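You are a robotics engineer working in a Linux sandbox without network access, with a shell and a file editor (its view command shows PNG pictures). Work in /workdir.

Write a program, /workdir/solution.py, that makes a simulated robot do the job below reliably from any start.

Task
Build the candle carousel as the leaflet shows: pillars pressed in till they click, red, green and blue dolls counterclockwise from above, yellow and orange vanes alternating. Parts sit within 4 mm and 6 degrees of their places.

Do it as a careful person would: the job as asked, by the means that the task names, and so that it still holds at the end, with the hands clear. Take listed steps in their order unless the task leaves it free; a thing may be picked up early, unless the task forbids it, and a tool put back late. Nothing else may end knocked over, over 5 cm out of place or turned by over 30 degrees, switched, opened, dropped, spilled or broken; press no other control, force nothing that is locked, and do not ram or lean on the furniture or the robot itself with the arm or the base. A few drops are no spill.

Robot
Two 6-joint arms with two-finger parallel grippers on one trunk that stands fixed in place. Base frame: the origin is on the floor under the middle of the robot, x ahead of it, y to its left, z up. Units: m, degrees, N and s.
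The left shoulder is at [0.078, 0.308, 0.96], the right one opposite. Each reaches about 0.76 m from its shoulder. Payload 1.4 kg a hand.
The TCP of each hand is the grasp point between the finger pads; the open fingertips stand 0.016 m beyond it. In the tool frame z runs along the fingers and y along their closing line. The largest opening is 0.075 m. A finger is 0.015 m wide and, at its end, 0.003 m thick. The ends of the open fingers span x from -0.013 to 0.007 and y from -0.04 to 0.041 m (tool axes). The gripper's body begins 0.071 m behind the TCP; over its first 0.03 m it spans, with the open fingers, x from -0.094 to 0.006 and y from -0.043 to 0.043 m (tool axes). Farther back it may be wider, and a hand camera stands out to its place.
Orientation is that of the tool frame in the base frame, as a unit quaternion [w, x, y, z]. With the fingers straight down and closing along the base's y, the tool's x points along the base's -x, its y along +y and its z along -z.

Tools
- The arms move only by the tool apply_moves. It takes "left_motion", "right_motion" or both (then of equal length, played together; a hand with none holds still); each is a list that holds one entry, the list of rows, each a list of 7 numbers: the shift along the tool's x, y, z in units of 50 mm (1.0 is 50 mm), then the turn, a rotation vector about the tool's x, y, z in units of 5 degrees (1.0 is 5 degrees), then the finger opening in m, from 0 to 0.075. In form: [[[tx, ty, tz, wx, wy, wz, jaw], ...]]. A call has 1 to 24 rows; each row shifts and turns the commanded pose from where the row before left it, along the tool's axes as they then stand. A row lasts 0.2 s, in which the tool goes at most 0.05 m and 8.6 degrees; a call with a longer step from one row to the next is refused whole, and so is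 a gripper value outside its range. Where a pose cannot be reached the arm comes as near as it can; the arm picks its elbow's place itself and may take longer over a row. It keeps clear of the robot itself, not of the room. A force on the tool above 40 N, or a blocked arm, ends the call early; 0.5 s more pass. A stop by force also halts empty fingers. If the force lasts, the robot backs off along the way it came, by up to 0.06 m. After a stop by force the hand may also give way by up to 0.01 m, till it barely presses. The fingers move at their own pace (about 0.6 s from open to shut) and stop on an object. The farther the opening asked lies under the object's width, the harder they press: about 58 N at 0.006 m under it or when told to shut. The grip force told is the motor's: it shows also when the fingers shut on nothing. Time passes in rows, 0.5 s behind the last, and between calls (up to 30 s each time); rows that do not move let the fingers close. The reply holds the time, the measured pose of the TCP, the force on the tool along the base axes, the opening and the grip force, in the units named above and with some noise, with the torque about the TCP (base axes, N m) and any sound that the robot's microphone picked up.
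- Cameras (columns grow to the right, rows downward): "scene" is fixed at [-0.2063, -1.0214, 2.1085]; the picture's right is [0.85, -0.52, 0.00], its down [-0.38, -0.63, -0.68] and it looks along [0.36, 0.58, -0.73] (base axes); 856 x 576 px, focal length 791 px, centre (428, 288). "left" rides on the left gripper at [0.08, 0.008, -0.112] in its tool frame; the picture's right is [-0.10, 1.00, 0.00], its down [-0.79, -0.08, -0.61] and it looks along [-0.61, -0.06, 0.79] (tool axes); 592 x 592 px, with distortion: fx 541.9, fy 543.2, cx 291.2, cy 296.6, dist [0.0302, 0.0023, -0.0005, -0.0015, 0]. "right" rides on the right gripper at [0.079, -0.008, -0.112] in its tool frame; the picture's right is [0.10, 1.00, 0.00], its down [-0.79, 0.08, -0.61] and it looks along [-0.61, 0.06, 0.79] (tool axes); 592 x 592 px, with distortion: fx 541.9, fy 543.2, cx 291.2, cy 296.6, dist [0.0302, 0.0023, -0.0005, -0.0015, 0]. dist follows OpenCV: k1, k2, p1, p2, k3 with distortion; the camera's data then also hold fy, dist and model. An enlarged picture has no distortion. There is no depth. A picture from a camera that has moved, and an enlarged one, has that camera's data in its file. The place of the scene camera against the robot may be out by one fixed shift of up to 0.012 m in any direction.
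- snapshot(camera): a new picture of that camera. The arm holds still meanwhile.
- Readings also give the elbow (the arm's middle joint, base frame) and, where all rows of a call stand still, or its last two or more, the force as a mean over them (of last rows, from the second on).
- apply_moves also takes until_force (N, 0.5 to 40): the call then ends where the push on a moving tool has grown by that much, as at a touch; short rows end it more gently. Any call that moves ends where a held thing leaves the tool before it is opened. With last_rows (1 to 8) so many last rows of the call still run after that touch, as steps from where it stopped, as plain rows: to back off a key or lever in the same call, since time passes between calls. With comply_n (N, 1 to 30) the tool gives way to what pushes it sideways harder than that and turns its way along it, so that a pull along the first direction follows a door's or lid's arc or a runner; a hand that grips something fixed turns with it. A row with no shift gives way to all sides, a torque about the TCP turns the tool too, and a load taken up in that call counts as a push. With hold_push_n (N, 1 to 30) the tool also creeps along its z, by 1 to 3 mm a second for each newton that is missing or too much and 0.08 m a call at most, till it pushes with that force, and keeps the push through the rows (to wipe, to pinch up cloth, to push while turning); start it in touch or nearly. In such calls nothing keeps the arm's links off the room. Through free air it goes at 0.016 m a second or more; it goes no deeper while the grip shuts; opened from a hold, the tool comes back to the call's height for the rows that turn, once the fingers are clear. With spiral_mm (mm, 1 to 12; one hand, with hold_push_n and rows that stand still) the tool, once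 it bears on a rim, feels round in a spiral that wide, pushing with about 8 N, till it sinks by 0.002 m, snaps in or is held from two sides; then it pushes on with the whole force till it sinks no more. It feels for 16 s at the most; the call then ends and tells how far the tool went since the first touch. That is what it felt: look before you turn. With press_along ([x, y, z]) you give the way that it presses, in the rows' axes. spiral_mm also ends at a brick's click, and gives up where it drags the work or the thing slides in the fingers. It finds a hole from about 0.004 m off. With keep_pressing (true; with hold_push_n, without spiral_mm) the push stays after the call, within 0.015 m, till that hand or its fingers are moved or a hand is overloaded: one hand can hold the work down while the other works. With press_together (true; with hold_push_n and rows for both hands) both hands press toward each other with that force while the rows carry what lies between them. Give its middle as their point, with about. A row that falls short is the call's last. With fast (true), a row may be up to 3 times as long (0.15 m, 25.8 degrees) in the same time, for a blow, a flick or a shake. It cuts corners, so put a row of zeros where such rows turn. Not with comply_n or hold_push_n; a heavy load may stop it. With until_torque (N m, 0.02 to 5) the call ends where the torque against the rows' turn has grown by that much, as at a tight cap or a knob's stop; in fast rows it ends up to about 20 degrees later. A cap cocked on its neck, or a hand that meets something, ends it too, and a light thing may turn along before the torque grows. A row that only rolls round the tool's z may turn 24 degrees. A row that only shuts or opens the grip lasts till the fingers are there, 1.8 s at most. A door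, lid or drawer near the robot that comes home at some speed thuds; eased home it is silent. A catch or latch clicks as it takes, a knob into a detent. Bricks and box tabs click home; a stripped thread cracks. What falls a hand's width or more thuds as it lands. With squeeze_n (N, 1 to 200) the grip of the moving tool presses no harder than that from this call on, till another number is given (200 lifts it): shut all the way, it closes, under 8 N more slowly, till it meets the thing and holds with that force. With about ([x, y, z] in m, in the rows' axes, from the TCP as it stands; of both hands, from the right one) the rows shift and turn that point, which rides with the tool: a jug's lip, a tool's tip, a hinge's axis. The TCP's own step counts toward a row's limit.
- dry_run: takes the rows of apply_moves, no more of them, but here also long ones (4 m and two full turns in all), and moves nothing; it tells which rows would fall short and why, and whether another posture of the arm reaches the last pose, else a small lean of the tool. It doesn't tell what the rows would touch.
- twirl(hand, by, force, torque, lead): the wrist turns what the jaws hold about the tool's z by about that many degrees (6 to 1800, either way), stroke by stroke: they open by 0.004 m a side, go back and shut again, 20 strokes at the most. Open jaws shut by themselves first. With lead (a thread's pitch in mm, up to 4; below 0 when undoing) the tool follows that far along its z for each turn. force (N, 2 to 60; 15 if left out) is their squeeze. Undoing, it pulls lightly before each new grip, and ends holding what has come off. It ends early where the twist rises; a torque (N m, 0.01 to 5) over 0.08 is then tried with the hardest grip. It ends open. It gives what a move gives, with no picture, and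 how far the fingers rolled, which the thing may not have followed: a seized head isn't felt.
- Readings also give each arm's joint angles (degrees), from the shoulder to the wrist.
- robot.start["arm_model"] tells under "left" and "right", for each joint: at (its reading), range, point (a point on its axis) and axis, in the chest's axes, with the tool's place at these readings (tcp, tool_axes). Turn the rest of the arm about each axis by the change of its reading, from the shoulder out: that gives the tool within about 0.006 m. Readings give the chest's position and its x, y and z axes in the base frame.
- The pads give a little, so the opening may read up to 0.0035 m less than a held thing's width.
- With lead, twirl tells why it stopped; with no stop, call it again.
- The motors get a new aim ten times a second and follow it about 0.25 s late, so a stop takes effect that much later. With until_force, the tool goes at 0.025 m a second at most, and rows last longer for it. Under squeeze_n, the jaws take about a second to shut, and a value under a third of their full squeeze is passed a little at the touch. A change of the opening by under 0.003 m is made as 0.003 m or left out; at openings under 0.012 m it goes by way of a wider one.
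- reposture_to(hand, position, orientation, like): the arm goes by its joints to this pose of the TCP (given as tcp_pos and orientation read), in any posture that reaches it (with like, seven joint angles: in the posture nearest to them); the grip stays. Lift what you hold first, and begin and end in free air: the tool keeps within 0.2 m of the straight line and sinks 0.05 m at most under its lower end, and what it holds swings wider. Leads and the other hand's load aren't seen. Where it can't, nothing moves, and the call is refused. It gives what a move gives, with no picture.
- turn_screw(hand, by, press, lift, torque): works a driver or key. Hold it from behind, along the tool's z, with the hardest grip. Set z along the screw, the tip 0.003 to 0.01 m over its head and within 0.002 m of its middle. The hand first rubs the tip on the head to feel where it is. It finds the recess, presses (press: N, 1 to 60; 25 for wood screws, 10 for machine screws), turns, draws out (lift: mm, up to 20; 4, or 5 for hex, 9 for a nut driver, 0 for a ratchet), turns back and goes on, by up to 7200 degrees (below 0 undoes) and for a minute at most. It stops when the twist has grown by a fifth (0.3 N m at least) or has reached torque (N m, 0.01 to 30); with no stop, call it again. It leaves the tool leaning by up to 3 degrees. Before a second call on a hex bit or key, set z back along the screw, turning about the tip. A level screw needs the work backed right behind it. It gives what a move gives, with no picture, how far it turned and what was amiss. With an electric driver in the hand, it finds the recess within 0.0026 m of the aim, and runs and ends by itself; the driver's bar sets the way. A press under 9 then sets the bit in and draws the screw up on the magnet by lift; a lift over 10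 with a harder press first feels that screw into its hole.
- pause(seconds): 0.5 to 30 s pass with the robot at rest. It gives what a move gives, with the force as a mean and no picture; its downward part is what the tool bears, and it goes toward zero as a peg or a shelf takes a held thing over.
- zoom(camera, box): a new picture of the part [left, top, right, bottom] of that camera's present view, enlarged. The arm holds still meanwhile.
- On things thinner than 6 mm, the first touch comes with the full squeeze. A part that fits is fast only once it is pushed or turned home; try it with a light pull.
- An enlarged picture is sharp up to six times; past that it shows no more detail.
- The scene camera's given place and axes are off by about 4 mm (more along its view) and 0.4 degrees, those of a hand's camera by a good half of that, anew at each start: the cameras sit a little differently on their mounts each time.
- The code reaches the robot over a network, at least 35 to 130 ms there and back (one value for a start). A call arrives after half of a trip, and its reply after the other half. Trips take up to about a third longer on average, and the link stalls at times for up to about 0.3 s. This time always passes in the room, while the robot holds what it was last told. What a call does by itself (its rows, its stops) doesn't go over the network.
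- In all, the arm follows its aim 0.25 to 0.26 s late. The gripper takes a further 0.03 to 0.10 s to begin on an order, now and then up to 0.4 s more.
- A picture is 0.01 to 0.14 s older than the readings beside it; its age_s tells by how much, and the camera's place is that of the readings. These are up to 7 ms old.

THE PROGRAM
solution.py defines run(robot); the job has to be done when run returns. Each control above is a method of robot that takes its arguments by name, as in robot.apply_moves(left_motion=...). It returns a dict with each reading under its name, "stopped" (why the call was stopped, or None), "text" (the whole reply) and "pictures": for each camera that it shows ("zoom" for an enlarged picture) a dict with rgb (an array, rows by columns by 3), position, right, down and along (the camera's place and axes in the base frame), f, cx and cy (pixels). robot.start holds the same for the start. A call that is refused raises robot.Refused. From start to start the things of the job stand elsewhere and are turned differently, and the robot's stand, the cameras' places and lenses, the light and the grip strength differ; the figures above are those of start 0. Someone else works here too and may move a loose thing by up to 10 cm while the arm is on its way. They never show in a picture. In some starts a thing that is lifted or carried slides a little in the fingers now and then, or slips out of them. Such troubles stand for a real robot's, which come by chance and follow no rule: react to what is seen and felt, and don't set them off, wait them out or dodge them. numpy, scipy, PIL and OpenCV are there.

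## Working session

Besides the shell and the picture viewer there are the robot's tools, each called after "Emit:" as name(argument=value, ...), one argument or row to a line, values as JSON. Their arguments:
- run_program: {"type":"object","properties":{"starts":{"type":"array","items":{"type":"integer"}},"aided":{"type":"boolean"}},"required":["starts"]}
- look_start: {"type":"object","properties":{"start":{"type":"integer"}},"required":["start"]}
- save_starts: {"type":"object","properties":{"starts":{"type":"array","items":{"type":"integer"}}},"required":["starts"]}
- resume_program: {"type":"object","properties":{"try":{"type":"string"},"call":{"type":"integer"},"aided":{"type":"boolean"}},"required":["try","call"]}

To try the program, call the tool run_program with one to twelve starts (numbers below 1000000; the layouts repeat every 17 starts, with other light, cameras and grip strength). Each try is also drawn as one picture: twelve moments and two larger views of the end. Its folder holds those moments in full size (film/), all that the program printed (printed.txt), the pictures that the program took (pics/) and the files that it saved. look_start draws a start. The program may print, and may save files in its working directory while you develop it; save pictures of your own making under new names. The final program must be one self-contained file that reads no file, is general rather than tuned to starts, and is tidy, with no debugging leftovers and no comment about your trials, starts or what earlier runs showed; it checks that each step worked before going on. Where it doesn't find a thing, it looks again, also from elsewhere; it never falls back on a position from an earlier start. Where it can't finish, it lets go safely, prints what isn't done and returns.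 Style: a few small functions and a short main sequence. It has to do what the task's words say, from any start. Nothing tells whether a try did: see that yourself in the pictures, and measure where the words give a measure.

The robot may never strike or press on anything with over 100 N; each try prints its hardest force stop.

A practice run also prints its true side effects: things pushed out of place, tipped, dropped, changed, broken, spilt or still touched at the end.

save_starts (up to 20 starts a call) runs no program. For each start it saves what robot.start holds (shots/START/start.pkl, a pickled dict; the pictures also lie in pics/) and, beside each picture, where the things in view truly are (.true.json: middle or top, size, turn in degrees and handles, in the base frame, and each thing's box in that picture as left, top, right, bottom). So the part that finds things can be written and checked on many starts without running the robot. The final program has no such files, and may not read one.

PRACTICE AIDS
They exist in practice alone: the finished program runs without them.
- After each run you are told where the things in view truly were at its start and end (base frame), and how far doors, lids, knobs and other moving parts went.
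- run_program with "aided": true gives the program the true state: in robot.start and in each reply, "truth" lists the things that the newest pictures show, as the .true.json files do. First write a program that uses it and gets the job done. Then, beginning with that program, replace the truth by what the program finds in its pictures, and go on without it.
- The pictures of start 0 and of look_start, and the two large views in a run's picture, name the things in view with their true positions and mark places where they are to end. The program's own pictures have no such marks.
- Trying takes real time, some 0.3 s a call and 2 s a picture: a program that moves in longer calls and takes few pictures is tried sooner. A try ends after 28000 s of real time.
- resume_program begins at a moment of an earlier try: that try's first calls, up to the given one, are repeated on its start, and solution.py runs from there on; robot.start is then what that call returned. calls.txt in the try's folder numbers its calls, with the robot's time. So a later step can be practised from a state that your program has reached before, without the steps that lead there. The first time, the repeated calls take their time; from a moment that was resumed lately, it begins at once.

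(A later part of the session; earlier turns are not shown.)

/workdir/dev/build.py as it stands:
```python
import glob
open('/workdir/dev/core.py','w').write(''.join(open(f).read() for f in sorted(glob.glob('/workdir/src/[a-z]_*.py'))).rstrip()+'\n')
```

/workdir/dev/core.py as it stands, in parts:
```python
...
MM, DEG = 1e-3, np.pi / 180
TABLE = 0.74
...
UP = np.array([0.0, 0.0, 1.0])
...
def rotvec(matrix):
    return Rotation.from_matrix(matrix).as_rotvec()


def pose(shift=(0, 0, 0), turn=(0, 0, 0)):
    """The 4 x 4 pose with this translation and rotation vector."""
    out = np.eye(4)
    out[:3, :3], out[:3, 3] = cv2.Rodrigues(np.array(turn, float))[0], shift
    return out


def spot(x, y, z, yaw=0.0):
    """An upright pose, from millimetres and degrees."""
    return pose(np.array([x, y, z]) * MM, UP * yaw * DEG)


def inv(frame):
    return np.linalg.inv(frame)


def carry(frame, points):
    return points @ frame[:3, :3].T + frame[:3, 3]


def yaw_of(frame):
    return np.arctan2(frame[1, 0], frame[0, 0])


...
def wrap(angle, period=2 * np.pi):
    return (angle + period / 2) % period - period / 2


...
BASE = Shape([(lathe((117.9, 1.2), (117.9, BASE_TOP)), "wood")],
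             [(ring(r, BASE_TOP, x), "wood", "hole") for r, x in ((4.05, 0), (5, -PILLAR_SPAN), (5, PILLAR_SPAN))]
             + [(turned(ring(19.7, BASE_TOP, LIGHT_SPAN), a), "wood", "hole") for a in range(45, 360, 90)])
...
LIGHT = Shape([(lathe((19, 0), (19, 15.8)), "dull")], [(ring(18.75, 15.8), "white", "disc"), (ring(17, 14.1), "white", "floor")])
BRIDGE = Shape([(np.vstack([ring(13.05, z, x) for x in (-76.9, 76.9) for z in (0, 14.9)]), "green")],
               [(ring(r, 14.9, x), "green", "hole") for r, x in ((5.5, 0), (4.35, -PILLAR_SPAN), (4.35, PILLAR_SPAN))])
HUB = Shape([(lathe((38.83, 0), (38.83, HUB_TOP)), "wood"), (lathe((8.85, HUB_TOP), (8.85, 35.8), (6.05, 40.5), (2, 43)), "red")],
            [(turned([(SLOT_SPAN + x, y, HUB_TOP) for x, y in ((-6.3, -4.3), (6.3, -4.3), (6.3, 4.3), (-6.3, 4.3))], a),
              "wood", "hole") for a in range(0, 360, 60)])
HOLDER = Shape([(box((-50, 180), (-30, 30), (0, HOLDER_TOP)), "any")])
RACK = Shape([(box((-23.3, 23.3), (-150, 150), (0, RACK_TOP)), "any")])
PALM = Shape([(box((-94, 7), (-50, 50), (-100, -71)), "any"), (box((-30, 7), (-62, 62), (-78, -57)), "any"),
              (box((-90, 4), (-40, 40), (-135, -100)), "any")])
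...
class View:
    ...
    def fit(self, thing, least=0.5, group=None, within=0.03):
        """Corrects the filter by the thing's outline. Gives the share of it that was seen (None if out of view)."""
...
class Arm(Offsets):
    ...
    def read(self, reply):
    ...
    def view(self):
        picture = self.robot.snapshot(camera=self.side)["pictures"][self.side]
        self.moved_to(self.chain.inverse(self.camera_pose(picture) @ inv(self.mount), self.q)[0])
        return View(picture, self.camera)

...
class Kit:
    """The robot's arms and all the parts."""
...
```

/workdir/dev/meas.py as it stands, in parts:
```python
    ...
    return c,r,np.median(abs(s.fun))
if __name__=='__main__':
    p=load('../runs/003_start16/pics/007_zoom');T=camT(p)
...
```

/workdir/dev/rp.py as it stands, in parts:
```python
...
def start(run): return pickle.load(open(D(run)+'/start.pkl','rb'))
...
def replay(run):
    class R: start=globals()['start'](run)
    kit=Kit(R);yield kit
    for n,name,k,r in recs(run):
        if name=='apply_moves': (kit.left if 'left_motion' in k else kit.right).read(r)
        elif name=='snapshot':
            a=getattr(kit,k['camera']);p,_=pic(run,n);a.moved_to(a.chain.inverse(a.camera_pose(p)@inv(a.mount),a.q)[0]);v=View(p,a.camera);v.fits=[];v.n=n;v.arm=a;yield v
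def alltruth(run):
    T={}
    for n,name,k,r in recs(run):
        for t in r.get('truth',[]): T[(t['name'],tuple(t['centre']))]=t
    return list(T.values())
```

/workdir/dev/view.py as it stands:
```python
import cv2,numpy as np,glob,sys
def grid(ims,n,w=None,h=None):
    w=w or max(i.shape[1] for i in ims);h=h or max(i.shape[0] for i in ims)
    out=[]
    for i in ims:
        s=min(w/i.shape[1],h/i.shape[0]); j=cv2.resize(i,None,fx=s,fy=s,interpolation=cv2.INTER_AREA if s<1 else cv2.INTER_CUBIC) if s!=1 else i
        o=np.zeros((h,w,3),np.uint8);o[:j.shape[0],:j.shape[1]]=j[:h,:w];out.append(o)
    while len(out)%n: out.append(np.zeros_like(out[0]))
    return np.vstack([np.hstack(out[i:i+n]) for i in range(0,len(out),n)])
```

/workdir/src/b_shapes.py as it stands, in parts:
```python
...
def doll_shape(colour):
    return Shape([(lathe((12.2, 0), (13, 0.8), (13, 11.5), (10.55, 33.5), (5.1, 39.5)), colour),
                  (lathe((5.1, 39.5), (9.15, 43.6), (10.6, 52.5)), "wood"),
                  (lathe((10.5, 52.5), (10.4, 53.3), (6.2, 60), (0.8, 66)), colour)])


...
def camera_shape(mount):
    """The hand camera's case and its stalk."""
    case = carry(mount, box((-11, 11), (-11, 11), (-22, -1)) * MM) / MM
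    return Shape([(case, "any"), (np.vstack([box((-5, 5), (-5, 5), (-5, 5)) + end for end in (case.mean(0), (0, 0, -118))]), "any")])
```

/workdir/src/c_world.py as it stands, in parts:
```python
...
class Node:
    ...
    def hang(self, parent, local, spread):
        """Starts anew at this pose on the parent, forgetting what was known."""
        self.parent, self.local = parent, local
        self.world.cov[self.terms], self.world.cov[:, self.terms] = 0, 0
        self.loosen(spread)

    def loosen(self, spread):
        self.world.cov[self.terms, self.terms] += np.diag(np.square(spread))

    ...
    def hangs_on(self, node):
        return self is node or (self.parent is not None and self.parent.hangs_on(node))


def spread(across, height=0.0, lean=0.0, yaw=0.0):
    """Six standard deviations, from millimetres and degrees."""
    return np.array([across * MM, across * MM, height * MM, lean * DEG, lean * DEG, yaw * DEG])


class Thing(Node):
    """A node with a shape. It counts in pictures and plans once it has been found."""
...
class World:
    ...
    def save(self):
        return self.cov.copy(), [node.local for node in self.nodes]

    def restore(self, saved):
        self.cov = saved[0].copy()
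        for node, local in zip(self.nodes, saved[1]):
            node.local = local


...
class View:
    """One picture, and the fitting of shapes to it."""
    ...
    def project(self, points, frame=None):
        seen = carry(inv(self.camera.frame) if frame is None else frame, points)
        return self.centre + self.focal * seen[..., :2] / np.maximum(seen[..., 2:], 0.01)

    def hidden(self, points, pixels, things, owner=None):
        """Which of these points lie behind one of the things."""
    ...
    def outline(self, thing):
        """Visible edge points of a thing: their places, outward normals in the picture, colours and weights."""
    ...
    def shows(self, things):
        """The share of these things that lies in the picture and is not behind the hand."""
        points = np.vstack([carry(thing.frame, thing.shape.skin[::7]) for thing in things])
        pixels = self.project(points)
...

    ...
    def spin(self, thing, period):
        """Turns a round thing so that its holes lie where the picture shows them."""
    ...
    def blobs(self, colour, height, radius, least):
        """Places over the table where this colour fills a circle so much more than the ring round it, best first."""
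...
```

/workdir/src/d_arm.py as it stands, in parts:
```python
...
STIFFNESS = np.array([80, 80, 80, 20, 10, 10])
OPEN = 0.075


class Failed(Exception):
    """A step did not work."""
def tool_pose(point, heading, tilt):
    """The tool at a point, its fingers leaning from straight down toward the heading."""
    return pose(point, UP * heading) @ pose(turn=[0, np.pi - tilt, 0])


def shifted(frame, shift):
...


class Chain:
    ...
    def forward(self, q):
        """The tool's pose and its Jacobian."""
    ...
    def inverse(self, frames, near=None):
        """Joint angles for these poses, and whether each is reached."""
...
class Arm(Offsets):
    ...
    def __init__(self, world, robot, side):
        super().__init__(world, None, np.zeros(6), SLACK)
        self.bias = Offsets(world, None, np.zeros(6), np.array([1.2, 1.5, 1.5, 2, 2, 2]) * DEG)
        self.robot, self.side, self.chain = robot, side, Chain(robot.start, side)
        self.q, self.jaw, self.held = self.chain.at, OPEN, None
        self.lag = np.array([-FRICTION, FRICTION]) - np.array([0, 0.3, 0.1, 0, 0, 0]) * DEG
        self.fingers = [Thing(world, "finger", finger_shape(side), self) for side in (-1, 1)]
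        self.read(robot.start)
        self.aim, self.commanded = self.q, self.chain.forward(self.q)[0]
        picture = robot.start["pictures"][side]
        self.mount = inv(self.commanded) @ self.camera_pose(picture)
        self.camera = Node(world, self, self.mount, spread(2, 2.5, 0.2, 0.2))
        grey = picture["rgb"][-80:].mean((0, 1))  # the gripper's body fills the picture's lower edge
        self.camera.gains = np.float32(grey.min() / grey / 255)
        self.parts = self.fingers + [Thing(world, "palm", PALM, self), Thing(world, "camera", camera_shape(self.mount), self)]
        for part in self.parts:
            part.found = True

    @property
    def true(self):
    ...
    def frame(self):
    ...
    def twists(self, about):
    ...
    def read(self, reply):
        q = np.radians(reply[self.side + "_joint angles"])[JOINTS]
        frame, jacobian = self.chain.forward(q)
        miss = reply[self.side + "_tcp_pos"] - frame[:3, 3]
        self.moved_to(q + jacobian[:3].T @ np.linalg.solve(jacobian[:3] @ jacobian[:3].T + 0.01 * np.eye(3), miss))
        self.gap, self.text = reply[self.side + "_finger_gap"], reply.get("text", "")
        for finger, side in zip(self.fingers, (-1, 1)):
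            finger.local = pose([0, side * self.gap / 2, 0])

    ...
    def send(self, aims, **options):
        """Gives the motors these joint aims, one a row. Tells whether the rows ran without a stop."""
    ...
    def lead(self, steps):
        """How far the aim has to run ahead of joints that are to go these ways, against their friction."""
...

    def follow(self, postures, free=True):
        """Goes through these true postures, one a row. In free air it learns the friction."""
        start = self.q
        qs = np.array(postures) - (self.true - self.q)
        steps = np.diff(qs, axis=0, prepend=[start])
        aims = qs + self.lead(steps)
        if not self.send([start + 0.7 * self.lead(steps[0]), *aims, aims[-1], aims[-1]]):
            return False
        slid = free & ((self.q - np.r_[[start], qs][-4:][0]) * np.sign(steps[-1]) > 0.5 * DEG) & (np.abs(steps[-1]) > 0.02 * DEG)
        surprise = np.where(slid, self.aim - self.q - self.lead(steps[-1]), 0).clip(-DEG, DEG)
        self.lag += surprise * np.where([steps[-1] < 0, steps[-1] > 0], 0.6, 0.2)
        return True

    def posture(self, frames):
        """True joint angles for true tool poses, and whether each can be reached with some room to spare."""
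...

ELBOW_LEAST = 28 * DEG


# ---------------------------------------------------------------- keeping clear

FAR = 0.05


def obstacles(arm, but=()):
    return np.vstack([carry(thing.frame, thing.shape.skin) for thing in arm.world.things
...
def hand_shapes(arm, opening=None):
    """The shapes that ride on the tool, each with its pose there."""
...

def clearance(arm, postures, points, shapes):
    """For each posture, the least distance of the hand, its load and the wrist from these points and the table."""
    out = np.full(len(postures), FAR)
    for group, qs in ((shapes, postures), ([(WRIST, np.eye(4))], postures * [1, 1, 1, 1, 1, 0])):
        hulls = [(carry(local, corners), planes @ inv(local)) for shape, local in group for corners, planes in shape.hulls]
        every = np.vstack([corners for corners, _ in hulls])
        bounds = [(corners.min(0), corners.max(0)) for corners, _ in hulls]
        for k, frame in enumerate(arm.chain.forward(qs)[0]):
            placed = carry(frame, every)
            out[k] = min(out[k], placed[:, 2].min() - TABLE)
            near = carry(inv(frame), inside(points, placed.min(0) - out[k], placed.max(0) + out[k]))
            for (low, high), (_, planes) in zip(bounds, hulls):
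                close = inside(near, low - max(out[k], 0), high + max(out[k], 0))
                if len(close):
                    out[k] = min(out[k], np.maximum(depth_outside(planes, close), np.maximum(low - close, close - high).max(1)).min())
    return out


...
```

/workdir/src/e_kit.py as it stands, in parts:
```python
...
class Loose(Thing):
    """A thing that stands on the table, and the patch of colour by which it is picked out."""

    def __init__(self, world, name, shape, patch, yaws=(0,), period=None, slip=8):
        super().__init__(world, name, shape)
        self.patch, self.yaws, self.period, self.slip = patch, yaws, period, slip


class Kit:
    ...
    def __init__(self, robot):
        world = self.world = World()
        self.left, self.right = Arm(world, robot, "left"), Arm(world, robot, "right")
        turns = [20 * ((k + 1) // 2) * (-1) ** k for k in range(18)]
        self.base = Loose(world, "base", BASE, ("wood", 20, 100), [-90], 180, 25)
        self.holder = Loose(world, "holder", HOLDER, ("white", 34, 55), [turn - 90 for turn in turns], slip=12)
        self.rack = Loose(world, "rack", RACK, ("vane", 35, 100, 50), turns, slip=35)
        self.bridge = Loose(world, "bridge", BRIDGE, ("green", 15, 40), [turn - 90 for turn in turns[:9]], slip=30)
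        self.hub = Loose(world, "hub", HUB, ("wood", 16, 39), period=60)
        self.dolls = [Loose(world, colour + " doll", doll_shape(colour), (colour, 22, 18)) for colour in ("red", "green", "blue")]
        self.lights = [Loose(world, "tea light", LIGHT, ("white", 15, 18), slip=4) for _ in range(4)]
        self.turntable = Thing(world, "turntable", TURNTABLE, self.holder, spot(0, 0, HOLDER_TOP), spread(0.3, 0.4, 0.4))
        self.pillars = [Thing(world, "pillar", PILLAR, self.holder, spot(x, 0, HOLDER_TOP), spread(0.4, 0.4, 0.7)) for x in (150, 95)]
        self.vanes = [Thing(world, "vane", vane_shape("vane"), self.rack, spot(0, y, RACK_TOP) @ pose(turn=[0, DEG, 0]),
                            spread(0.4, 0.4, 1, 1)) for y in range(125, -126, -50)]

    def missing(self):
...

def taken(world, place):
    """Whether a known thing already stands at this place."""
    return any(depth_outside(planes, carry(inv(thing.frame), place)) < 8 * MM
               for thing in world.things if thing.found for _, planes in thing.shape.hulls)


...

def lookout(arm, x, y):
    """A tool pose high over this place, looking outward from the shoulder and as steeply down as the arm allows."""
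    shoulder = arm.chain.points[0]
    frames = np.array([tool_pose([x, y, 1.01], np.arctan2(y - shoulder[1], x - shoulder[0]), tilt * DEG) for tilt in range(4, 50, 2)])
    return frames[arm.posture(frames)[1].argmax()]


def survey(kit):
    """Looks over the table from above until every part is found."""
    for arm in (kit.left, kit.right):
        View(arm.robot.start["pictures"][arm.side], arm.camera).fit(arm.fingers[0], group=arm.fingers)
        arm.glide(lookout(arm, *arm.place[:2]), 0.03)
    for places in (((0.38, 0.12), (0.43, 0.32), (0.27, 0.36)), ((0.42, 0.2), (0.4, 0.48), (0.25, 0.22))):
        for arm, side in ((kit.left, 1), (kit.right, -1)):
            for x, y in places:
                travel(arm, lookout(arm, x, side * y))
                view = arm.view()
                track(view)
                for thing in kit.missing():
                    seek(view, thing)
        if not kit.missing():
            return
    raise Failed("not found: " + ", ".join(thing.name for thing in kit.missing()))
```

```bash
cd /workdir; python3 - <<'E'
p='src/e_kit.py';s=open(p).read()
a=s.index('        turns = ');b=s.index('        self.turntable')
s=s[:a]+'''        turns = np.array([0, -20, 20, -40, 40, -60, 60, -80, 80])
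        self.base = Loose(world, "base", BASE, ("wood", 20, 100, 0.55), [-90], 180, 25)
        self.holder = Loose(world, "holder", HOLDER, ("white", 34, 55, 0.55), turns - 90, slip=12)
        self.rack = Loose(world, "rack", RACK, ("vane", 35, 100, 0.18), turns[:5], slip=40, ahead=50)
        self.bridge = Loose(world, "bridge", BRIDGE, ("green", 15, 40, 0.3), turns - 90, slip=35)
        self.hub = Loose(world, "hub", HUB, ("wood", 16, 39, 0.55), period=60)
        self.dolls = [Loose(world, colour + " doll", doll_shape(colour), (colour, 26, 18, 0.35)) for colour in ("red", "green", "blue")]
        self.lights = [Loose(world, "tea light", LIGHT, ("white", 15, 18, 0.55), slip=4) for _ in range(4)]
'''+s[b:]
s=s.replace('''period=None, slip=8):''','''period=None, slip=8, ahead=0):''').replace('''self.patch, self.yaws, self.period, self.slip = patch, yaws, period, slip''','''self.patch, self.yaws, self.period, self.slip, self.ahead = patch, yaws, period, slip, ahead''')
a=s.index('def taken');b=s.index('def lookout')
s=s[:a]+'''def candidates(view, thing):
    """Places in a picture that have the thing's colour and that no other known thing accounts for."""
    places, eye = view.blobs(*thing.patch), view.camera.place
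    ground = eye + (places - eye) * (TABLE + 2 * MM - eye[2]) / (places[:, 2:] - eye[2])
    others = [other for other in view.world.things if other.found and not other.hangs_on(thing)]
    return places[~view.hidden(ground, view.project(ground), others)]


def seek(view, thing, near=None):
    """Looks for a loose thing anywhere in a picture, or within a hand's width of a place."""
    world, family = view.world, thing.family()
    before, known, best = world.save(), thing.found, (0.62, None)
    places = [place for place in candidates(view, thing)
              if near is None or np.linalg.norm((place - near)[:2]) < 0.13 + thing.ahead * MM]
    for member in family:
        member.found = True
    for yaw, place in ((yaw, place) for yaw in thing.yaws for place in places[:3]):
        world.restore(before)
        thing.hang(None, pose([*place[:2], TABLE], UP * yaw * DEG) @ spot(-thing.ahead, 0, 0),
                   spread(100, 0.1, 0.05, 5 * (len(thing.yaws) > 1)))
        if view.shows(family) < 0.5 or (view.fit(thing, 0.35, family, thing.slip * MM) or 0) < 0.35:
            continue
        if thing.period:
            view.spin(thing, thing.period)
        thing.loosen(spread(2, 0, 0, 2 * bool(thing.period or len(thing.yaws) > 1)))
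        share = view.fit(thing, 0.35, family) or 0
        if share > best[0] and view.shows(family) > 0.65:
            best = share, world.save()
        if best[0] > 0.7:
            break
    world.restore(best[1] or before)
    for member in family:
        member.found = known or best[1] is not None
    return best[1] is not None


def track(view):
    """Fits all known parts that the picture shows well, the larger first. Gives the share seen of each."""
    things = [thing for thing in view.world.things if thing.found and thing.name not in ("finger", "palm", "camera")]
    sizes = {thing: view.outline(thing)[3].sum() for thing in things}
    return {thing: view.fit(thing, 0.55) for thing in sorted(things, key=sizes.get, reverse=True)
            if sizes[thing] > 100 or (sizes[thing] > 20 and view.shows([thing]) > 0.6)}


'''+s[b:]
open(p,'w').write(s)
E
cd dev; python3 build.py; cat > t5.py <<'E'
from rp import *
for run in('011_start0','011_start5','011_start2','011_start16'):
    it=replay(run);kit=next(it);print(run)
    for v in it:
        if v.n>14: break
        b=kit.world.save();r=v.fit(v.arm.fingers[0],.3,v.arm.fingers);d=inv(v.arm.mount)@v.camera.local
        print(v.n,'%.2f'%r,d[:3,3]*1e3,rotvec(d[:3,:3])/DEG,end=' | ' if v.n not in(8,14) else '\n');kit.world.restore(b)
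E
python3 t5.py
```

```text
011_start0
4 0.80 [-0.5  1.1  2.3] [-0.1  0.   0. ] | 6 0.79 [-0.6  1.   2.3] [-0.1  0.   0. ] | 8 0.78 [-0.5  1.1  2.2] [-0.1  0.   0. ]
10 0.81 [-0.5 -0.6 -0.1] [-0.1  0.2  0.2] | 12 0.78 [-0.5 -0.6 -0.2] [-0.1  0.2  0.2] | 14 0.82 [-0.5 -0.6 -0.1] [-0.1  0.2  0.2]
011_start5
4 0.00 [0. 0. 0.] [-0. -0.  0.] | 6 0.00 [0. 0. 0.] [-0. -0.  0.] | 8 0.00 [0. 0. 0.] [-0. -0.  0.]
10 0.82 [ 0.8 -1.8  2.5] [0.  0.2 0. ] | 12 0.81 [ 0.9 -1.8  2.5] [ 0.1  0.1 -0. ] | 14 0.83 [ 0.8 -1.8  2.5] [0.1 0.1 0. ]
011_start2
4 0.00 [0. 0. 0.] [ 0. -0.  0.] | 6 0.78 [-0.9 -2.  -1.1] [-0.1 -0.1  0.1] | 8 0.00 [0. 0. 0.] [ 0. -0.  0.]
10 0.80 [-0.7 -2.2  3.3] [-0.2  0.1  0.2] | 12 0.81 [-0.6 -2.3  3.4] [-0.2  0.   0.2] | 14 0.84 [-0.7 -2.2  3.3] [-0.2  0.1  0.1]
011_start16
4 0.00 [0. 0. 0.] [ 0. -0. -0.] | 6 0.00 [0. 0. 0.] [ 0. -0. -0.] | 8 0.00 [0. 0. 0.] [ 0. -0. -0.]
10 0.80 [-1.6 -0.7  1.6] [-0.1  0.1  0. ] | 12 0.78 [-1.5 -0.8  1.5] [-0.1  0.1  0.1] | 14 0.83 [-1.5 -0.7  1.5] [-0.1  0.1  0. ]
```

```bash
cd /workdir; python3 - <<'E'
p='src/d_arm.py';s=open(p).read()
s=s.replace('''        self.parts = self.fingers + [Thing(world, "palm", PALM, self), Thing(world, "camera", camera_shape(self.mount), self)]
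        for part in self.parts:
            part.found = True
''','''        self.parts = self.fingers + [Thing(world, "palm", PALM, self),
                                     Thing(world, "camera", camera_shape(self.mount), self.camera, inv(self.mount))]
        for part in self.parts:
            part.found = True
''')
open(p,'w').write(s)
p='src/e_kit.py';s=open(p).read()
s=s.replace('''        View(arm.robot.start["pictures"][arm.side], arm.camera).fit(arm.fingers[0], group=arm.fingers)
''','').replace('''                view = arm.view()
                track(view)
''','''                view = arm.view()
                view.fit(arm.fingers[0], 0.65, arm.fingers)
                track(view)
''')
open(p,'w').write(s)
E
cd dev; python3 build.py; cat >> rp.py <<'E'
def errs(kit,T):
    o=[]
    for t in kit.world.things:
        if t.found and t.name not in('finger','palm','camera','holder','rack'):
            nm=t.name.replace(' doll',' c');C=[x for x in T if nm in x['name']]
            p=t.place if nm!='vane' else carry(t.frame,np.array([.0395,0,0]))
            if C:
                x=min(C,key=lambda x:np.linalg.norm((x['centre']-p)[:2]));e=(p-x['centre'])[:2]*1e3
                o.append('%s %.0f,%.0f'%(t.name[:4],*e)+('/%.0f'%wrap(yaw_of(t.frame)/DEG-x['yaw'],{'hub':60}.get(nm,180)) if nm in('base','hub','bridge') else ''))
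    return ' '.join(o)
E
cat > t5.py <<'E'
from rp import *
for run in sys.argv[1:]:
    it=replay(run);kit=next(it);print(run);T=alltruth(run)
    for v in it:
        t0=time.time();v.fit(v.arm.fingers[0],.65,v.arm.fingers);track(v);t1=time.time()
        f=[t.name for t in kit.missing() if seek(v,t)]
        print(v.n,'%.1f %.1f'%(t1-t0,time.time()-t1),f,' '.join(x for x in v.fits if x[-4:]<'0.55' and v.fits.index(x)<0))
        if v.n>=14 and not kit.missing(): break
    print([t.name for t in kit.missing()],errs(kit,T),kit.left.bias.local/DEG,kit.right.bias.local/DEG)
E
python3 t5.py 011_start0 011_start5 011_start2 011_start16
```

```text
011_start0
4 0.0 0.8 ['base', 'red doll', 'blue doll'] 
6 0.1 0.3 ['bridge', 'hub', 'green doll'] 
8 0.1 0.7 ['holder'] 
10 0.1 0.1 ['tea light', 'tea light'] 
12 0.1 0.1 ['tea light', 'tea light'] 
14 0.1 0.7 ['rack'] 
[] base -3,-2/0 brid -3,-3/-0 hub -1,-3/-0 red  -2,-3 gree -2,-3 blue -2,-3 tea  -5,-4 tea  -4,-3 tea  -4,-1 tea  -4,-1 turn -1,-1 pill -15,-55 pill -1,-1 vane -4,-1 vane -4,-0 vane -5,-0 vane -5,-1 vane -5,-1 vane -6,-0 [-0.2  0.7 -0.9  1.2 -1.3  0.2] [-0.2 -0.5  0.2  0.2 -1.6 -2.5]
011_start5
4 0.0 1.3 ['base', 'red doll'] 
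6 0.1 0.3 ['bridge', 'hub', 'green doll', 'blue doll'] 
8 0.1 1.0 ['holder'] 
10 0.1 0.1 ['tea light', 'tea light'] 
12 0.1 0.6 ['tea light', 'tea light'] 
14 0.1 0.7 ['rack'] 
[] base -2,-7/-0 brid 0,-7/-0 hub 2,-8/-1 red  -1,-6 gree 1,-6 blue 0,-7 tea  -5,-7 tea  -5,-6 tea  -9,-7 tea  -8,-6 turn 1,-6 pill 4,-60 pill 0,-6 vane -6,-5 vane -6,-5 vane -6,-5 vane -7,-6 vane -8,-6 vane -8,-6 [ 1.3 -1.   0.6 -0.9  0.5  0.9] [-0.6  1.9 -2.1  2.9 -0.9 -4.9]
011_start2
4 0.0 0.4 ['base', 'red doll', 'blue doll', 'tea light'] 
6 0.1 0.9 ['bridge', 'hub'] 
8 0.1 1.1 ['holder', 'green doll'] 
10 0.1 0.1 ['tea light'] 
12 0.1 0.1 ['tea light', 'tea light'] 
14 0.1 0.7 ['rack'] 
[] base -11,-23/-4 brid 5,-30/-3 hub 11,-23/-3 red  -1,-26 gree 0,-15 blue -1,-22 tea  -22,-30 tea  -23,-22 tea  -32,-29 tea  -18,-28 turn 11,-16 vane -16,-14 vane -20,-15 vane -23,-14 vane -27,-14 vane -31,-13 vane -34,-12 [ 2.9  0.6 -1.1 -0.2  1.3 -0.8] [-1.4 -2.1  2.6  2.8  2.1  1.8]
011_start16
4 0.0 0.3 ['base', 'tea light', 'tea light'] 
6 0.0 0.3 ['bridge', 'hub', 'red doll', 'green doll', 'blue doll'] 
8 0.1 0.7 ['holder'] 
10 0.1 0.0 [] 
12 0.1 0.1 ['tea light', 'tea light'] 
14 0.1 0.7 ['rack'] 
[] base -1,17/2 brid -11,22/2 hub -15,18/2 red  -7,19 gree -8,17 blue -10,15 tea  6,19 tea  4,21 tea  97,-93 tea  9,19 turn -14,12 vane 5,15 vane 7,15 vane 8,15 vane 9,15 vane 11,14 vane 12,14 [-1.8 -0.7  0.9  1.3 -0.4 -3.6] [ 3.1  0.4 -1.  -2.4  2.4  1.5]
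```

```bash
cd /workdir; python3 - <<'E'
p='src/d_arm.py';s=open(p).read()
s=s.replace('''def clearance(arm, postures, points, shapes):''','''def clearance(arm, postures, points, shapes, far=0.05, floor=TABLE):''').replace("np.full(len(postures), FAR)","np.full(len(postures), far)").replace("placed[:, 2].min() - TABLE","placed[:, 2].min() - floor").replace("FAR = 0.05\n\n\n","")
s=s.replace('''ELBOW_LEAST = 28 * DEG


''','').replace('''OPEN = 0.075
''','''ELBOW_LEAST = 24 * DEG
OPEN = 0.075
''')
open(p,'w').write(s)
E
cat > src/f_plan.py <<'E'
# ---------------------------------------------------------------- choosing grasps

ROUND = np.arange(0, 360, 12) * DEG
TILTS = np.arange(8, 53, 4) * DEG
BACK = spot(0, 0, -35)


class Grip:
    """How a kind of part is held: the fingertips' height over its origin, its width there, how much wider the jaws
    open, how deep it goes into its seat (all in mm), the squeeze (N), and the headings that the hand may have on it."""

    def __init__(self, tips, width, play, depth, squeeze, yaws=ROUND, ahead=0):
        self.tips, self.width, self.opening, self.depth = tips * MM, width * MM, (width + play) * MM, depth * MM
        self.squeeze, self.yaws, self.ahead = squeeze, yaws, ahead * MM

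    def hold(self, yaw, tilt):
        """The tool's pose in the part's frame."""
        height = self.tips + (6.1 * np.sin(tilt) + 6 * np.cos(tilt)) * MM
        return pose(turn=UP * yaw) @ tool_pose([self.ahead, 0, height], 0, tilt) @ spot(0, 0, -10)


GRIPS = {"turntable": Grip(108, 9.2, 24, 14, 40), "doll": Grip(8, 26, 14, 5, 20), "pillar": Grip(78, 17, 20, 13, 200),
         "tea light": Grip(7, 38, 14, 5, 12), "bridge": Grip(3, 26, 22, 43, 40, [0, np.pi]), "hub": Grip(21, 17.7, 22, 15, 30),
         "vane": Grip(6.5, 12.9, 9, 15, 25, [0], 2)}


def grip_of(part):
    return next(grip for name, grip in GRIPS.items() if part.name.endswith(name))


def ease(arm, part, frame, tools):
    """How good each tool pose is for taking or leaving a part that stands at this frame: the room round the hand in
    mm, less a toll on awkward postures. Below 0 it is of no use."""
    grip, flat = grip_of(part), tools.reshape(-1, 4, 4)
    postures, reached = arm.posture(np.array([flat, shifted(flat, UP * (grip.depth + 0.008)), flat @ BACK]))
    points = obstacles(arm, part.family())
    points = points[points[:, 2] > frame[2, 3] + grip.tips - 0.5 * MM]
    shapes = [shape for shape in hand_shapes(arm, grip.opening) if shape[0] is not part.shape]
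    room = np.where(reached.all(0), 0.012, -1.0)
    for station in postures:
        left = room > 0
        room[left] = np.minimum(room[left], clearance(arm, station[left], points, shapes, 0.012, 0))
    _, _, elbow, _, side, roll = np.degrees(postures[0]).T
    toll = ((side - 90) / 50) ** 2 + (roll / 80) ** 2 + (np.maximum(70 - elbow, 0) / 30) ** 2
    return np.where(room > 2 * MM, room / MM / (1 + toll / 3), -1).reshape(tools.shape[:-2])


def ease_table(arm, part, frame):
    """The ease of each heading (rows) and tilt (columns) of the hand."""
    grip = grip_of(part)
    return ease(arm, part, frame, np.array([[frame @ grip.hold(yaw, tilt) for tilt in TILTS] for yaw in grip.yaws]))


E
cd dev; python3 build.py; cat > plan0.py <<'E'
from rp import *
class R: start=start('011_start0')
def scene(x,stage,y=.045):
    k=Kit(R);z=np.zeros(6);k.base.hang(None,spot(x*1e3,y*1e3,740,-90),z);k.base.found=True
    def put(t,p,T): t.hang(p,T,z);t.found=True
    if stage>=1: put(k.turntable,k.base,spot(0,0,20,90))
    if stage>=2:
        for i in range(3): put(k.dolls[i],k.turntable,spot(0,0,0,120*i+30)@spot(34,0,8.5))
    if stage>=3:
        for p,s in zip(k.pillars,(-1,1)): put(p,k.base,spot(74*s,0,20))
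    if stage>=4: put(k.bridge,k.base,spot(0,0,135.5))
    if stage>=5: put(k.hub,k.turntable,spot(0,0,143))
    return k
def show(nm,a,t,F):
    t0=time.time();e=ease_table(a,t,F);g=grip_of(t);ok=e.max(0)>0
    print(' ',nm,a.side[0],' '.join('%d:%.0f@%.0f'%(round(th/DEG),e[:,j].max(),wrap(g.yaws[e[:,j].argmax()]+yaw_of(F))/DEG) for j,th in enumerate(TILTS) if ok[j]))
if __name__=='__main__':
  for x in(.52,.57):
    print(x);k=scene(x,0);show('tt',k.left,k.turntable,k.base.frame@spot(0,0,20))
    k=scene(x,2)
    for s in(-1,1): show('pil%d'%s,k.left,k.pillars[0],k.base.frame@spot(74*s,0,20))
    k=scene(x,3)
    for d in(45,135,225,315):
        for a in(k.left,k.right): show('light%d'%d,a,k.lights[0],k.base.frame@spot(0,0,0,d+90)@spot(90,0,15))
    show('bridge',k.left,k.bridge,k.base.frame@spot(0,0,135.5))
    k=scene(x,4);show('hub',k.left,k.hub,k.base.frame@spot(0,0,163))
    k=scene(x,1);print('  dolls',' '.join('%d:%.0f'%(d,ease_table(k.left,k.dolls[0],k.base.frame@spot(0,0,0,d+90)@spot(34,0,28.5)).max()) for d in range(0,360,20)))
    k=scene(x,5);print('  vanes',' '.join('%d:%.0f/%.0f'%(d,e.max(),TILTS[e.argmax()]/DEG) for d in range(-40,130,15) for e in [ease_table(k.right,k.vanes[0],k.base.frame@spot(0,0,0,d+90)@spot(26,0,179.4))]))
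E
time python3 plan0.py
```

```text
0.52Traceback (most recent call last):
  File "/workdir/dev/plan0.py", line 19, in <module>
    print(x);k=scene(x,0);show('tt',k.left,k.turntable,k.base.frame@spot(0,0,20))
                          ~~~~^^^^^^^^^^^^^^^^^^^^^^^^^^^^^^^^^^^^^^^^^^^^^^^^^^^
  File "/workdir/dev/plan0.py", line 15, in show
    t0=time.time();e=ease_table(a,t,F);g=grip_of(t);ok=e.max(0)>0
                     ~~~~~~~~~~^^^^^^^
  File "/workdir/dev/core.py", line 907, in ease_table
    return ease(arm, part, frame, np.array([[frame @ grip.hold(yaw, tilt) for tilt in TILTS] for yaw in grip.yaws]))
  File "/workdir/dev/core.py", line 891, in ease
    postures, reached = arm.posture(np.array([flat, shifted(flat, UP * (grip.depth + 0.008)), flat @ BACK]))
                        ~~~~~~~~~~~^^^^^^^^^^^^^^^^^^^^^^^^^^^^^^^^^^^^^^^^^^^^^^^^^^^^^^^^^^^^^^^^^^^^^^^^^
  File "/workdir/dev/core.py", line 646, in posture
    q, reached = self.chain.inverse(frames)
                 ~~~~~~~~~~~~~~~~~~^^^^^^^^
  File "/workdir/dev/core.py", line 526, in inverse
    rotvec(frames[..., :3, :3] @ now[..., :3, :3].swapaxes(-1, -2))], -1)
    ~~~~~~^^^^^^^^^^^^^^^^^^^^^^^^^^^^^^^^^^^^^^^^^^^^^^^^^^^^^^^^^
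  File "/workdir/dev/core.py", line 22, in rotvec
    return Rotation.from_matrix(matrix).as_rotvec()
           ~~~~~~~~~~~~~~~~~~~~^^^^^^^^
  File "scipy/spatial/transform/_rotation.pyx", line 1128, in scipy.spatial.transform._rotation.Rotation.from_matrix
ValueError: Expected `matrix` to have shape (3, 3) or (N, 3, 3), got (3, 360, 3, 3)

real	0m0.403s
user	0m0.347s
sys	0m0.049s
```

```bash
cd /workdir; python3 - <<'E'
p='src/a_geom.py';s=open(p).read()
s=s.replace("return Rotation.from_matrix(matrix).as_rotvec()","return Rotation.from_matrix(matrix.reshape(-1, 3, 3)).as_rotvec().reshape(matrix.shape[:-1])")
open(p,'w').write(s)
E
cd dev; python3 build.py; time python3 plan0.py
```

```text
0.52
  tt l 20:10@-30 24:12@-30 28:12@-30 32:12@-30 36:12@-30 40:12@-30 44:12@-30 48:12@-30 52:12@-30
  pil-1 l 8:9@-30 12:11@-30 16:12@-30 20:12@-18 24:12@-18 28:12@-18 32:12@-18 36:12@-18 40:12@-18 44:12@-18 48:12@-18 52:12@-18
  pil1 l 24:9@-54 28:9@-66 32:9@6 36:10@6 40:10@6 44:10@-6 48:11@-6 52:11@-6
  light45 l 20:3@9
  light45 r 
  light135 l 24:4@-9 28:8@-9 32:12@-21 36:12@-21 40:12@-21 44:12@-21 48:12@-21 52:12@-21
  light135 r 24:2@27 28:5@-9 32:7@-9 36:8@-9 40:8@-9 44:9@-9 48:9@-9 52:8@-9
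  light225 l 8:6@-147 12:5@-147 24:6@-3 28:9@9 32:9@9 36:9@9 40:10@9 44:9@9 48:9@9 52:9@9
  light225 r 8:2@141 12:2@141 16:1@141 24:6@-3 28:10@9 32:11@21 36:12@33 40:12@33 44:12@33 48:12@33 52:12@33
  light315 l 
  light315 r 
  bridge l 32:8@-90 36:8@-90 40:8@-90 44:8@-90 48:8@-90 52:8@-90
  hub l 24:10@-30 28:11@-30 32:12@-30 36:12@-30 40:12@-30 44:12@-30 48:12@-30 52:12@-30
  dolls 0:-1 20:3 40:7 60:8 80:10 100:11 120:12 140:12 160:12 180:12 200:12 220:10 240:8 260:7 280:3 300:-1 320:-1 340:-1
  vanes -40:-1/8 -25:-1/8 -10:3/48 5:4/48 20:6/40 35:6/44 50:5/40 65:5/44 80:4/48 95:-1/8 110:-1/8 125:-1/8
0.57
  tt l 28:10@-30 32:11@-30 36:12@-30 40:12@-30 44:12@-30 48:12@-30 52:12@-30
  pil-1 l 20:10@-18 24:11@-18 28:12@-18 32:12@-18 36:12@-18 40:12@-18 44:12@-18 48:12@-18 52:12@-18
  pil1 l 36:6@-6 40:8@6 44:10@-6 48:11@-6 52:11@-6
  light45 l 
  light45 r 
  light135 l 24:4@-9 28:8@-9 32:12@-21 36:12@-21 40:12@-21 44:12@-21 48:12@-21 52:12@-21
  light135 r 28:2@27 32:3@27 36:5@3 40:6@-9 44:7@-9 48:8@-9 52:8@-9
  light225 l 24:5@-3 28:9@9 32:9@9 36:10@9 40:10@9 44:10@9 48:9@9 52:9@9
  light225 r 24:6@-3 28:10@9 32:12@21 36:12@21 40:12@33 44:12@33 48:12@33 52:12@33
  light315 l 
  light315 r 
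  bridge l 
  hub l 32:9@-30 36:11@-30 40:12@-30 44:12@-30 48:12@-30 52:12@-30
  dolls 0:-1 20:2 40:4 60:8 80:10 100:11 120:12 140:12 160:12 180:12 200:12 220:10 240:9 260:6 280:2 300:-1 320:-1 340:-1
  vanes -40:-1/8 -25:-1/8 -10:-1/8 5:3/52 20:4/52 35:4/52 50:4/52 65:3/52 80:-1/8 95:-1/8 110:-1/8 125:-1/8
real	0m10.879s
user	0m10.797s
sys	0m0.080s
```

```bash
cd /workdir/dev; cat > plan1.py <<'E'
from plan0 import *
for x,y in((.46,.04),(.48,.04),(.48,0),(.5,.04)):
    print(x,y)
    k=scene(x,3,y)
    for d in(45,315):
        for a in(k.left,k.right): show('light%d'%d,a,k.lights[0],k.base.frame@spot(0,0,0,d+90)@spot(90,0,15))
    show('bridge',k.left,k.bridge,k.base.frame@spot(0,0,135.5))
    k=scene(x,1,y);print('  dolls',' '.join('%d:%.0f'%(d,ease_table(k.left,k.dolls[0],k.base.frame@spot(0,0,0,d+90)@spot(34,0,28.5)).max()) for d in range(0,360,20)))
    k=scene(x,5,y);print('  vanes',' '.join('%d:%.0f/%.0f'%(d,e.max(),TILTS[e.argmax()]/DEG) for d in range(-55,145,15) for e in [ease_table(k.right,k.vanes[0],k.base.frame@spot(0,0,0,d+90)@spot(26,0,179.4))]))
E
python3 plan1.py
```

```text
0.46 0.04
  light45 l 8:9@21 12:10@21 16:8@21 20:4@9 52:2@-99
  light45 r 
  light315 l 20:4@-9
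  light315 r 16:5@-21 20:4@-9 52:2@99
  bridge l 16:10@-90 20:10@-90 24:10@-90 28:10@-90 32:9@-90 36:9@-90 40:9@-90 44:9@-90 48:8@-90 52:8@-90
  dolls 0:2 20:6 40:7 60:8 80:10 100:12 120:12 140:12 160:12 180:12 200:11 220:10 240:8 260:7 280:3 300:2 320:2 340:2
  vanes -55:-1/8 -40:-1/8 -25:3/44 -10:5/36 5:7/36 20:7/36 35:8/36 50:8/32 65:7/36 80:6/36 95:5/36 110:2/52 125:-1/8 140:-1/8
0.48 0.04
  light45 l 8:7@21 12:9@21 16:7@21 20:4@9 52:2@-99
  light45 r 
  light315 l 
  light315 r 20:3@-9 52:2@99
  bridge l 20:9@-90 24:9@-90 28:9@-90 32:9@-90 36:9@-90 40:9@-90 44:9@-90 48:8@-90 52:8@-90
  dolls 0:2 20:3 40:7 60:8 80:10 100:12 120:12 140:12 160:12 180:12 200:11 220:10 240:8 260:7 280:3 300:-1 320:-1 340:-1
  vanes -55:-1/8 -40:-1/8 -25:3/52 -10:5/40 5:6/36 20:7/36 35:7/36 50:7/36 65:7/36 80:5/36 95:4/44 110:-1/8 125:-1/8 140:-1/8
0.48 0
  light45 l 16:6@21 20:3@9 52:2@-99
  light45 r 
  light315 l 
  light315 r 16:6@-21 20:4@-9 52:2@99
  bridge l 28:9@-90 32:9@-90 36:9@-90 40:9@-90 44:9@-90 48:9@-90 52:8@-90
  dolls 0:2 20:3 40:7 60:9 80:10 100:12 120:12 140:12 160:12 180:12 200:11 220:10 240:8 260:6 280:2 300:-1 320:-1 340:-1
  vanes -55:-1/8 -40:-1/8 -25:5/36 -10:6/32 5:7/32 20:8/32 35:8/32 50:8/32 65:7/32 80:6/36 95:5/36 110:-1/8 125:-1/8 140:-1/8
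0.5 0.04
  light45 l 16:6@21 20:4@9
  light45 r 
  light315 l 
  light315 r 
  bridge l 28:9@-90 32:9@-90 36:9@-90 40:9@-90 44:8@-90 48:8@-90 52:8@-90
  dolls 0:-1 20:3 40:7 60:8 80:10 100:12 120:12 140:12 160:12 180:12 200:11 220:10 240:8 260:7 280:3 300:-1 320:-1 340:-1
  vanes -55:-1/8 -40:-1/8 -25:-1/8 -10:4/48 5:5/40 20:7/40 35:6/36 50:6/40 65:5/40 80:4/40 95:3/52 110:-1/8 125:-1/8 140:-1/8
```

```bash
cd /workdir; python3 - <<'E'
p='src/d_arm.py';s=open(p).read()
a=s.index('    def follow');b=s.index('# ---------------------------------------------------------------- keeping clear')
s=s[:a]+'''    def bear(self, force):
        """The extra aim with which the joints press straight down with this force."""
        return -force * self.chain.forward(self.q)[1][2] / STIFFNESS

    def follow(self, postures, force=None):
        """Goes through these true postures, one a row. With no force to press at the end, it learns the friction."""
        start = self.q
        qs = np.array(postures) - (self.true - self.q)
        steps = np.diff(qs, axis=0, prepend=[start])
        aims = qs + self.lead(steps)
        ending = [aims[-1] + self.bear(force or 0) * share for share in ((0.4, 0.8, 1, 1) if force else (1, 1))]
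        if not self.send([start + 0.7 * self.lead(steps[0]), *aims, *ending]):
            return False
        slid = (force is None) & ((self.q - np.r_[[start], qs][-4:][0]) * np.sign(steps[-1]) > 0.5 * DEG)
        surprise = np.where(slid & (np.abs(steps[-1]) > 0.02 * DEG), self.aim - self.q - self.lead(steps[-1]), 0).clip(-DEG, DEG)
        self.lag += surprise * np.where([steps[-1] < 0, steps[-1] > 0], 0.6, 0.2)
        return True

    def posture(self, frames):
        """True joint angles for true tool poses, and whether each can be reached with some room to spare."""
        q, reached = self.chain.inverse(frames)
        read = q - self.bias.local
        room = (read > self.chain.limits[0] + 4 * DEG) & (read < self.chain.limits[1] - 4 * DEG)
        return q, reached & room.all(-1) & (q[..., 2] > ELBOW_LEAST)

    def glide(self, *frames, step=0.005, force=None):
        """Goes straight through tool poses that lie close together."""
        postures, place = [self.true], self.place
        for frame in frames:
            goal, reached = self.chain.inverse(frame, postures[-1])
            if not reached:
                raise Failed("a pose is out of reach")
            length = max(np.linalg.norm(frame[:3, 3] - place), np.abs(goal - postures[-1]).max() * 0.1, 1e-6)
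            postures += list(np.linspace(postures[-1], goal, int(np.ceil(length / step)) + 1)[1:])
            place = frame[:3, 3]
        return self.follow(postures[1:], force)

    def turns_for(self, point, shift):
        """The turns of the shoulder and the two wrist bends that move a point on the tool by a small shift."""
        turns = np.zeros(6)
        turns[[1, 3, 4]] = np.linalg.solve(self.twists(point)[:3, self.terms][:, [1, 3, 4]], shift)
        return turns

    def nudge(self, turns):
        """Turns the wrist by less than it would slip from rest: it swings out and comes back to the new place."""
        turns = turns * (np.arange(6) > 2) * (np.abs(turns) > 0.06 * DEG)
        self.follow([self.true + turns + (turns != 0) * out * DEG for out in (-1.4, -1.4, -0.9, -0.45, 0)])

    def set_jaw(self, opening, **options):
        self.jaw = float(opening)
        self.send([self.q + self.lag.mean(0)] * 2, **options)


'''+s[b:]
s=s.replace('''        self.gap, self.text = reply[self.side + "_finger_gap"], reply.get("text", "")
''','''        self.gap = reply[self.side + "_finger_gap"]
        self.clicked = self.clicked or "click" in reply.get("text", "")
''').replace("self.q, self.jaw, self.held = self.chain.at, OPEN, None","self.q, self.jaw, self.held, self.clicked = self.chain.at, OPEN, None, False")
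open(p,'w').write(s)
p='src/e_kit.py';s=open(p).read()
s=s.replace("arm.glide(lookout(arm, *arm.place[:2]), 0.03)","arm.glide(lookout(arm, *arm.place[:2]), step=0.03)")
open(p,'w').write(s)
E
cd dev; python3 build.py; python3 -c "
from rp import *
k=Kit(type('R',(),dict(start=start('011_start0'))));a=k.left
q,_=a.posture(tool_pose([.5,.1,.78],-.5,.5));print(a.chain.forward(q)[1][:3]*17.45)
"; cat ../runs/010_start13/printed.txt | head -30; grep -o -i ".\{80\}sound.\{80\}" -r ../runs/*/printed.txt | head -3
```

```text
[[-3.5 -2.9 -6.  -3.7  1.2 -0.4]
 [-7.7  1.3  2.7  1.6  2.6 -0.7]
 [-0.  -8.1 -5.  -1.3 -0.1  0. ]]
left err [1.3 0.3 4. ] [ 0.1 -0.7 -0.2 -0.3  0.  -0. ] gap 0.0751 0.1 []
right err [6.5 0.3 6.8] [ 0.   0.8 -2.1  0.5  0.1 -0.3] gap 0.0751 0.0 []
left err [ 2.7  1.5 -1.8] [-0.2  0.9 -0.9  0.5  0.1 -0.2] gap 0.0751 0.0 []
left err [-4.   0.8  2.4] [ 0.2 -0.7  0.7  0.5  0.   0.3] gap 0.0751 0.0 []
left err [ 0.6 -1.  -0.3] [ 0.   0.1 -0.2 -0.  -0.2  0.4] gap 0.0751 0.0 []
left err [-0.3 -0.4  3.2] [ 0.1 -0.5  0.2 -0.2  0.3  0.3] gap 0.0751 0.0 []
left err [ 0.4 -0.4  0.2] [ 0.  -0.2  0.2 -0.3 -0.1 -0. ] gap 0.0751 0.1 []
right err [3.4 3.6 3. ] [ 0.1  0.2 -0.9 -0.1 -0.1 -0.2] gap 0.0751 0.0 []
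UNREACH [ 0.4  -0.13  0.8 ]
UNREACH [ 0.4  -0.13  0.9 ]
right err [-0.7 -4.8  3.7] [-0.8 -0.4 -0.4  0.5  0.1 -0.1] gap 0.0751 0.1 []
right err [-1.   1.5 -2.3] [ 0.3 -0.1  0.7 -0.6  0.3  0.2] gap 0.0306 0.2 []
right err [2.8 0.3 3.7] [ 0.2 -0.5 -0.2  0.1  0.1  0.2] gap 0.0306 0.1 []
right err [ 3.  -0.4  2.4] [ 0.1 -0.3 -0.1 -0.4  0.1  0.2] gap 0.0306 0.0 []
right err [ 3.1 -0.3  3.1] [ 0.1 -0.2 -0.7  0.6  0.  -0. ] gap 0.0139 9.6 []
right err [-4.7  1.8 -1.8] [ 0.1 -0.1  0.2  0.9  0.1  0.1] gap 0.0133 7.0 []
STOP stopped in row 6 (right hand): the held thing left the tool; the commanded pose is now the measured one
right err [3.1 0.6 7.7] [ 0.3 -0.9 -0.4 -0.2  0.2  0.2] gap 0.0007 0.1 []
right err [0.8 1.  0.5] [-0.1  0.2 -0.4  0.1 -0.3 -0.1] gap 0.0007 0.0 []
left err [ 2.1 -0.8 -5.6] [-0.   1.5 -1.   0.6  0.1  0.4] gap 0.0751 0.0 []
right err [-2.5  1.5 -1.8] [ 0.2  0.1  0.1  0.3 -0.2  0.2] gap 0.0007 0.0 []
right err [ 1.   1.3 -1.2] [ 0.   0.1  0.2 -0.6 -0.1 -0.2] gap 0.0007 0.1 []
left err [10.1  1.5  1.5] [-0.3  1.3 -1.1 -1.   0.5 -0.3] gap 0.0751 0.1 []
right err [ 0.  -2.4  3.4] [-0.4 -0.4  0.1 -0.1 -0.3  0.1] gap 0.0007 0.1 []
right err [ 6.1 -1.7  4.3] [-0.3  0.1 -0.9 -0.2 -0.2  0.2] gap 0.0007 0.1 []
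right err [ 1.5 -1.7  2. ] [-0.3  0.3 -0.8  0.2 -0.2  0.1] gap 0.0497 0.1 []
right err [0.8 0.3 4.8] [ 0.  -0.6 -0.3 -0.1  0.   0.1] gap 0.0497 0.0 []
left err [ 3.4 -2.6  1.4] [ 0.9 -0.1 -0.1 -0.6  0.8  1.1] gap 0.0751 0.1 []
left err [ 8.9 -2.   5.8] [ 0.8 -0.2 -0.3 -1.7  0.   0.2] gap 0.04 0.1 []
left err [3.  0.4 3.2] [ 0.1 -0.1 -0.4 -0.2 -0.1  0.1] gap 0.04 0.0 []
```

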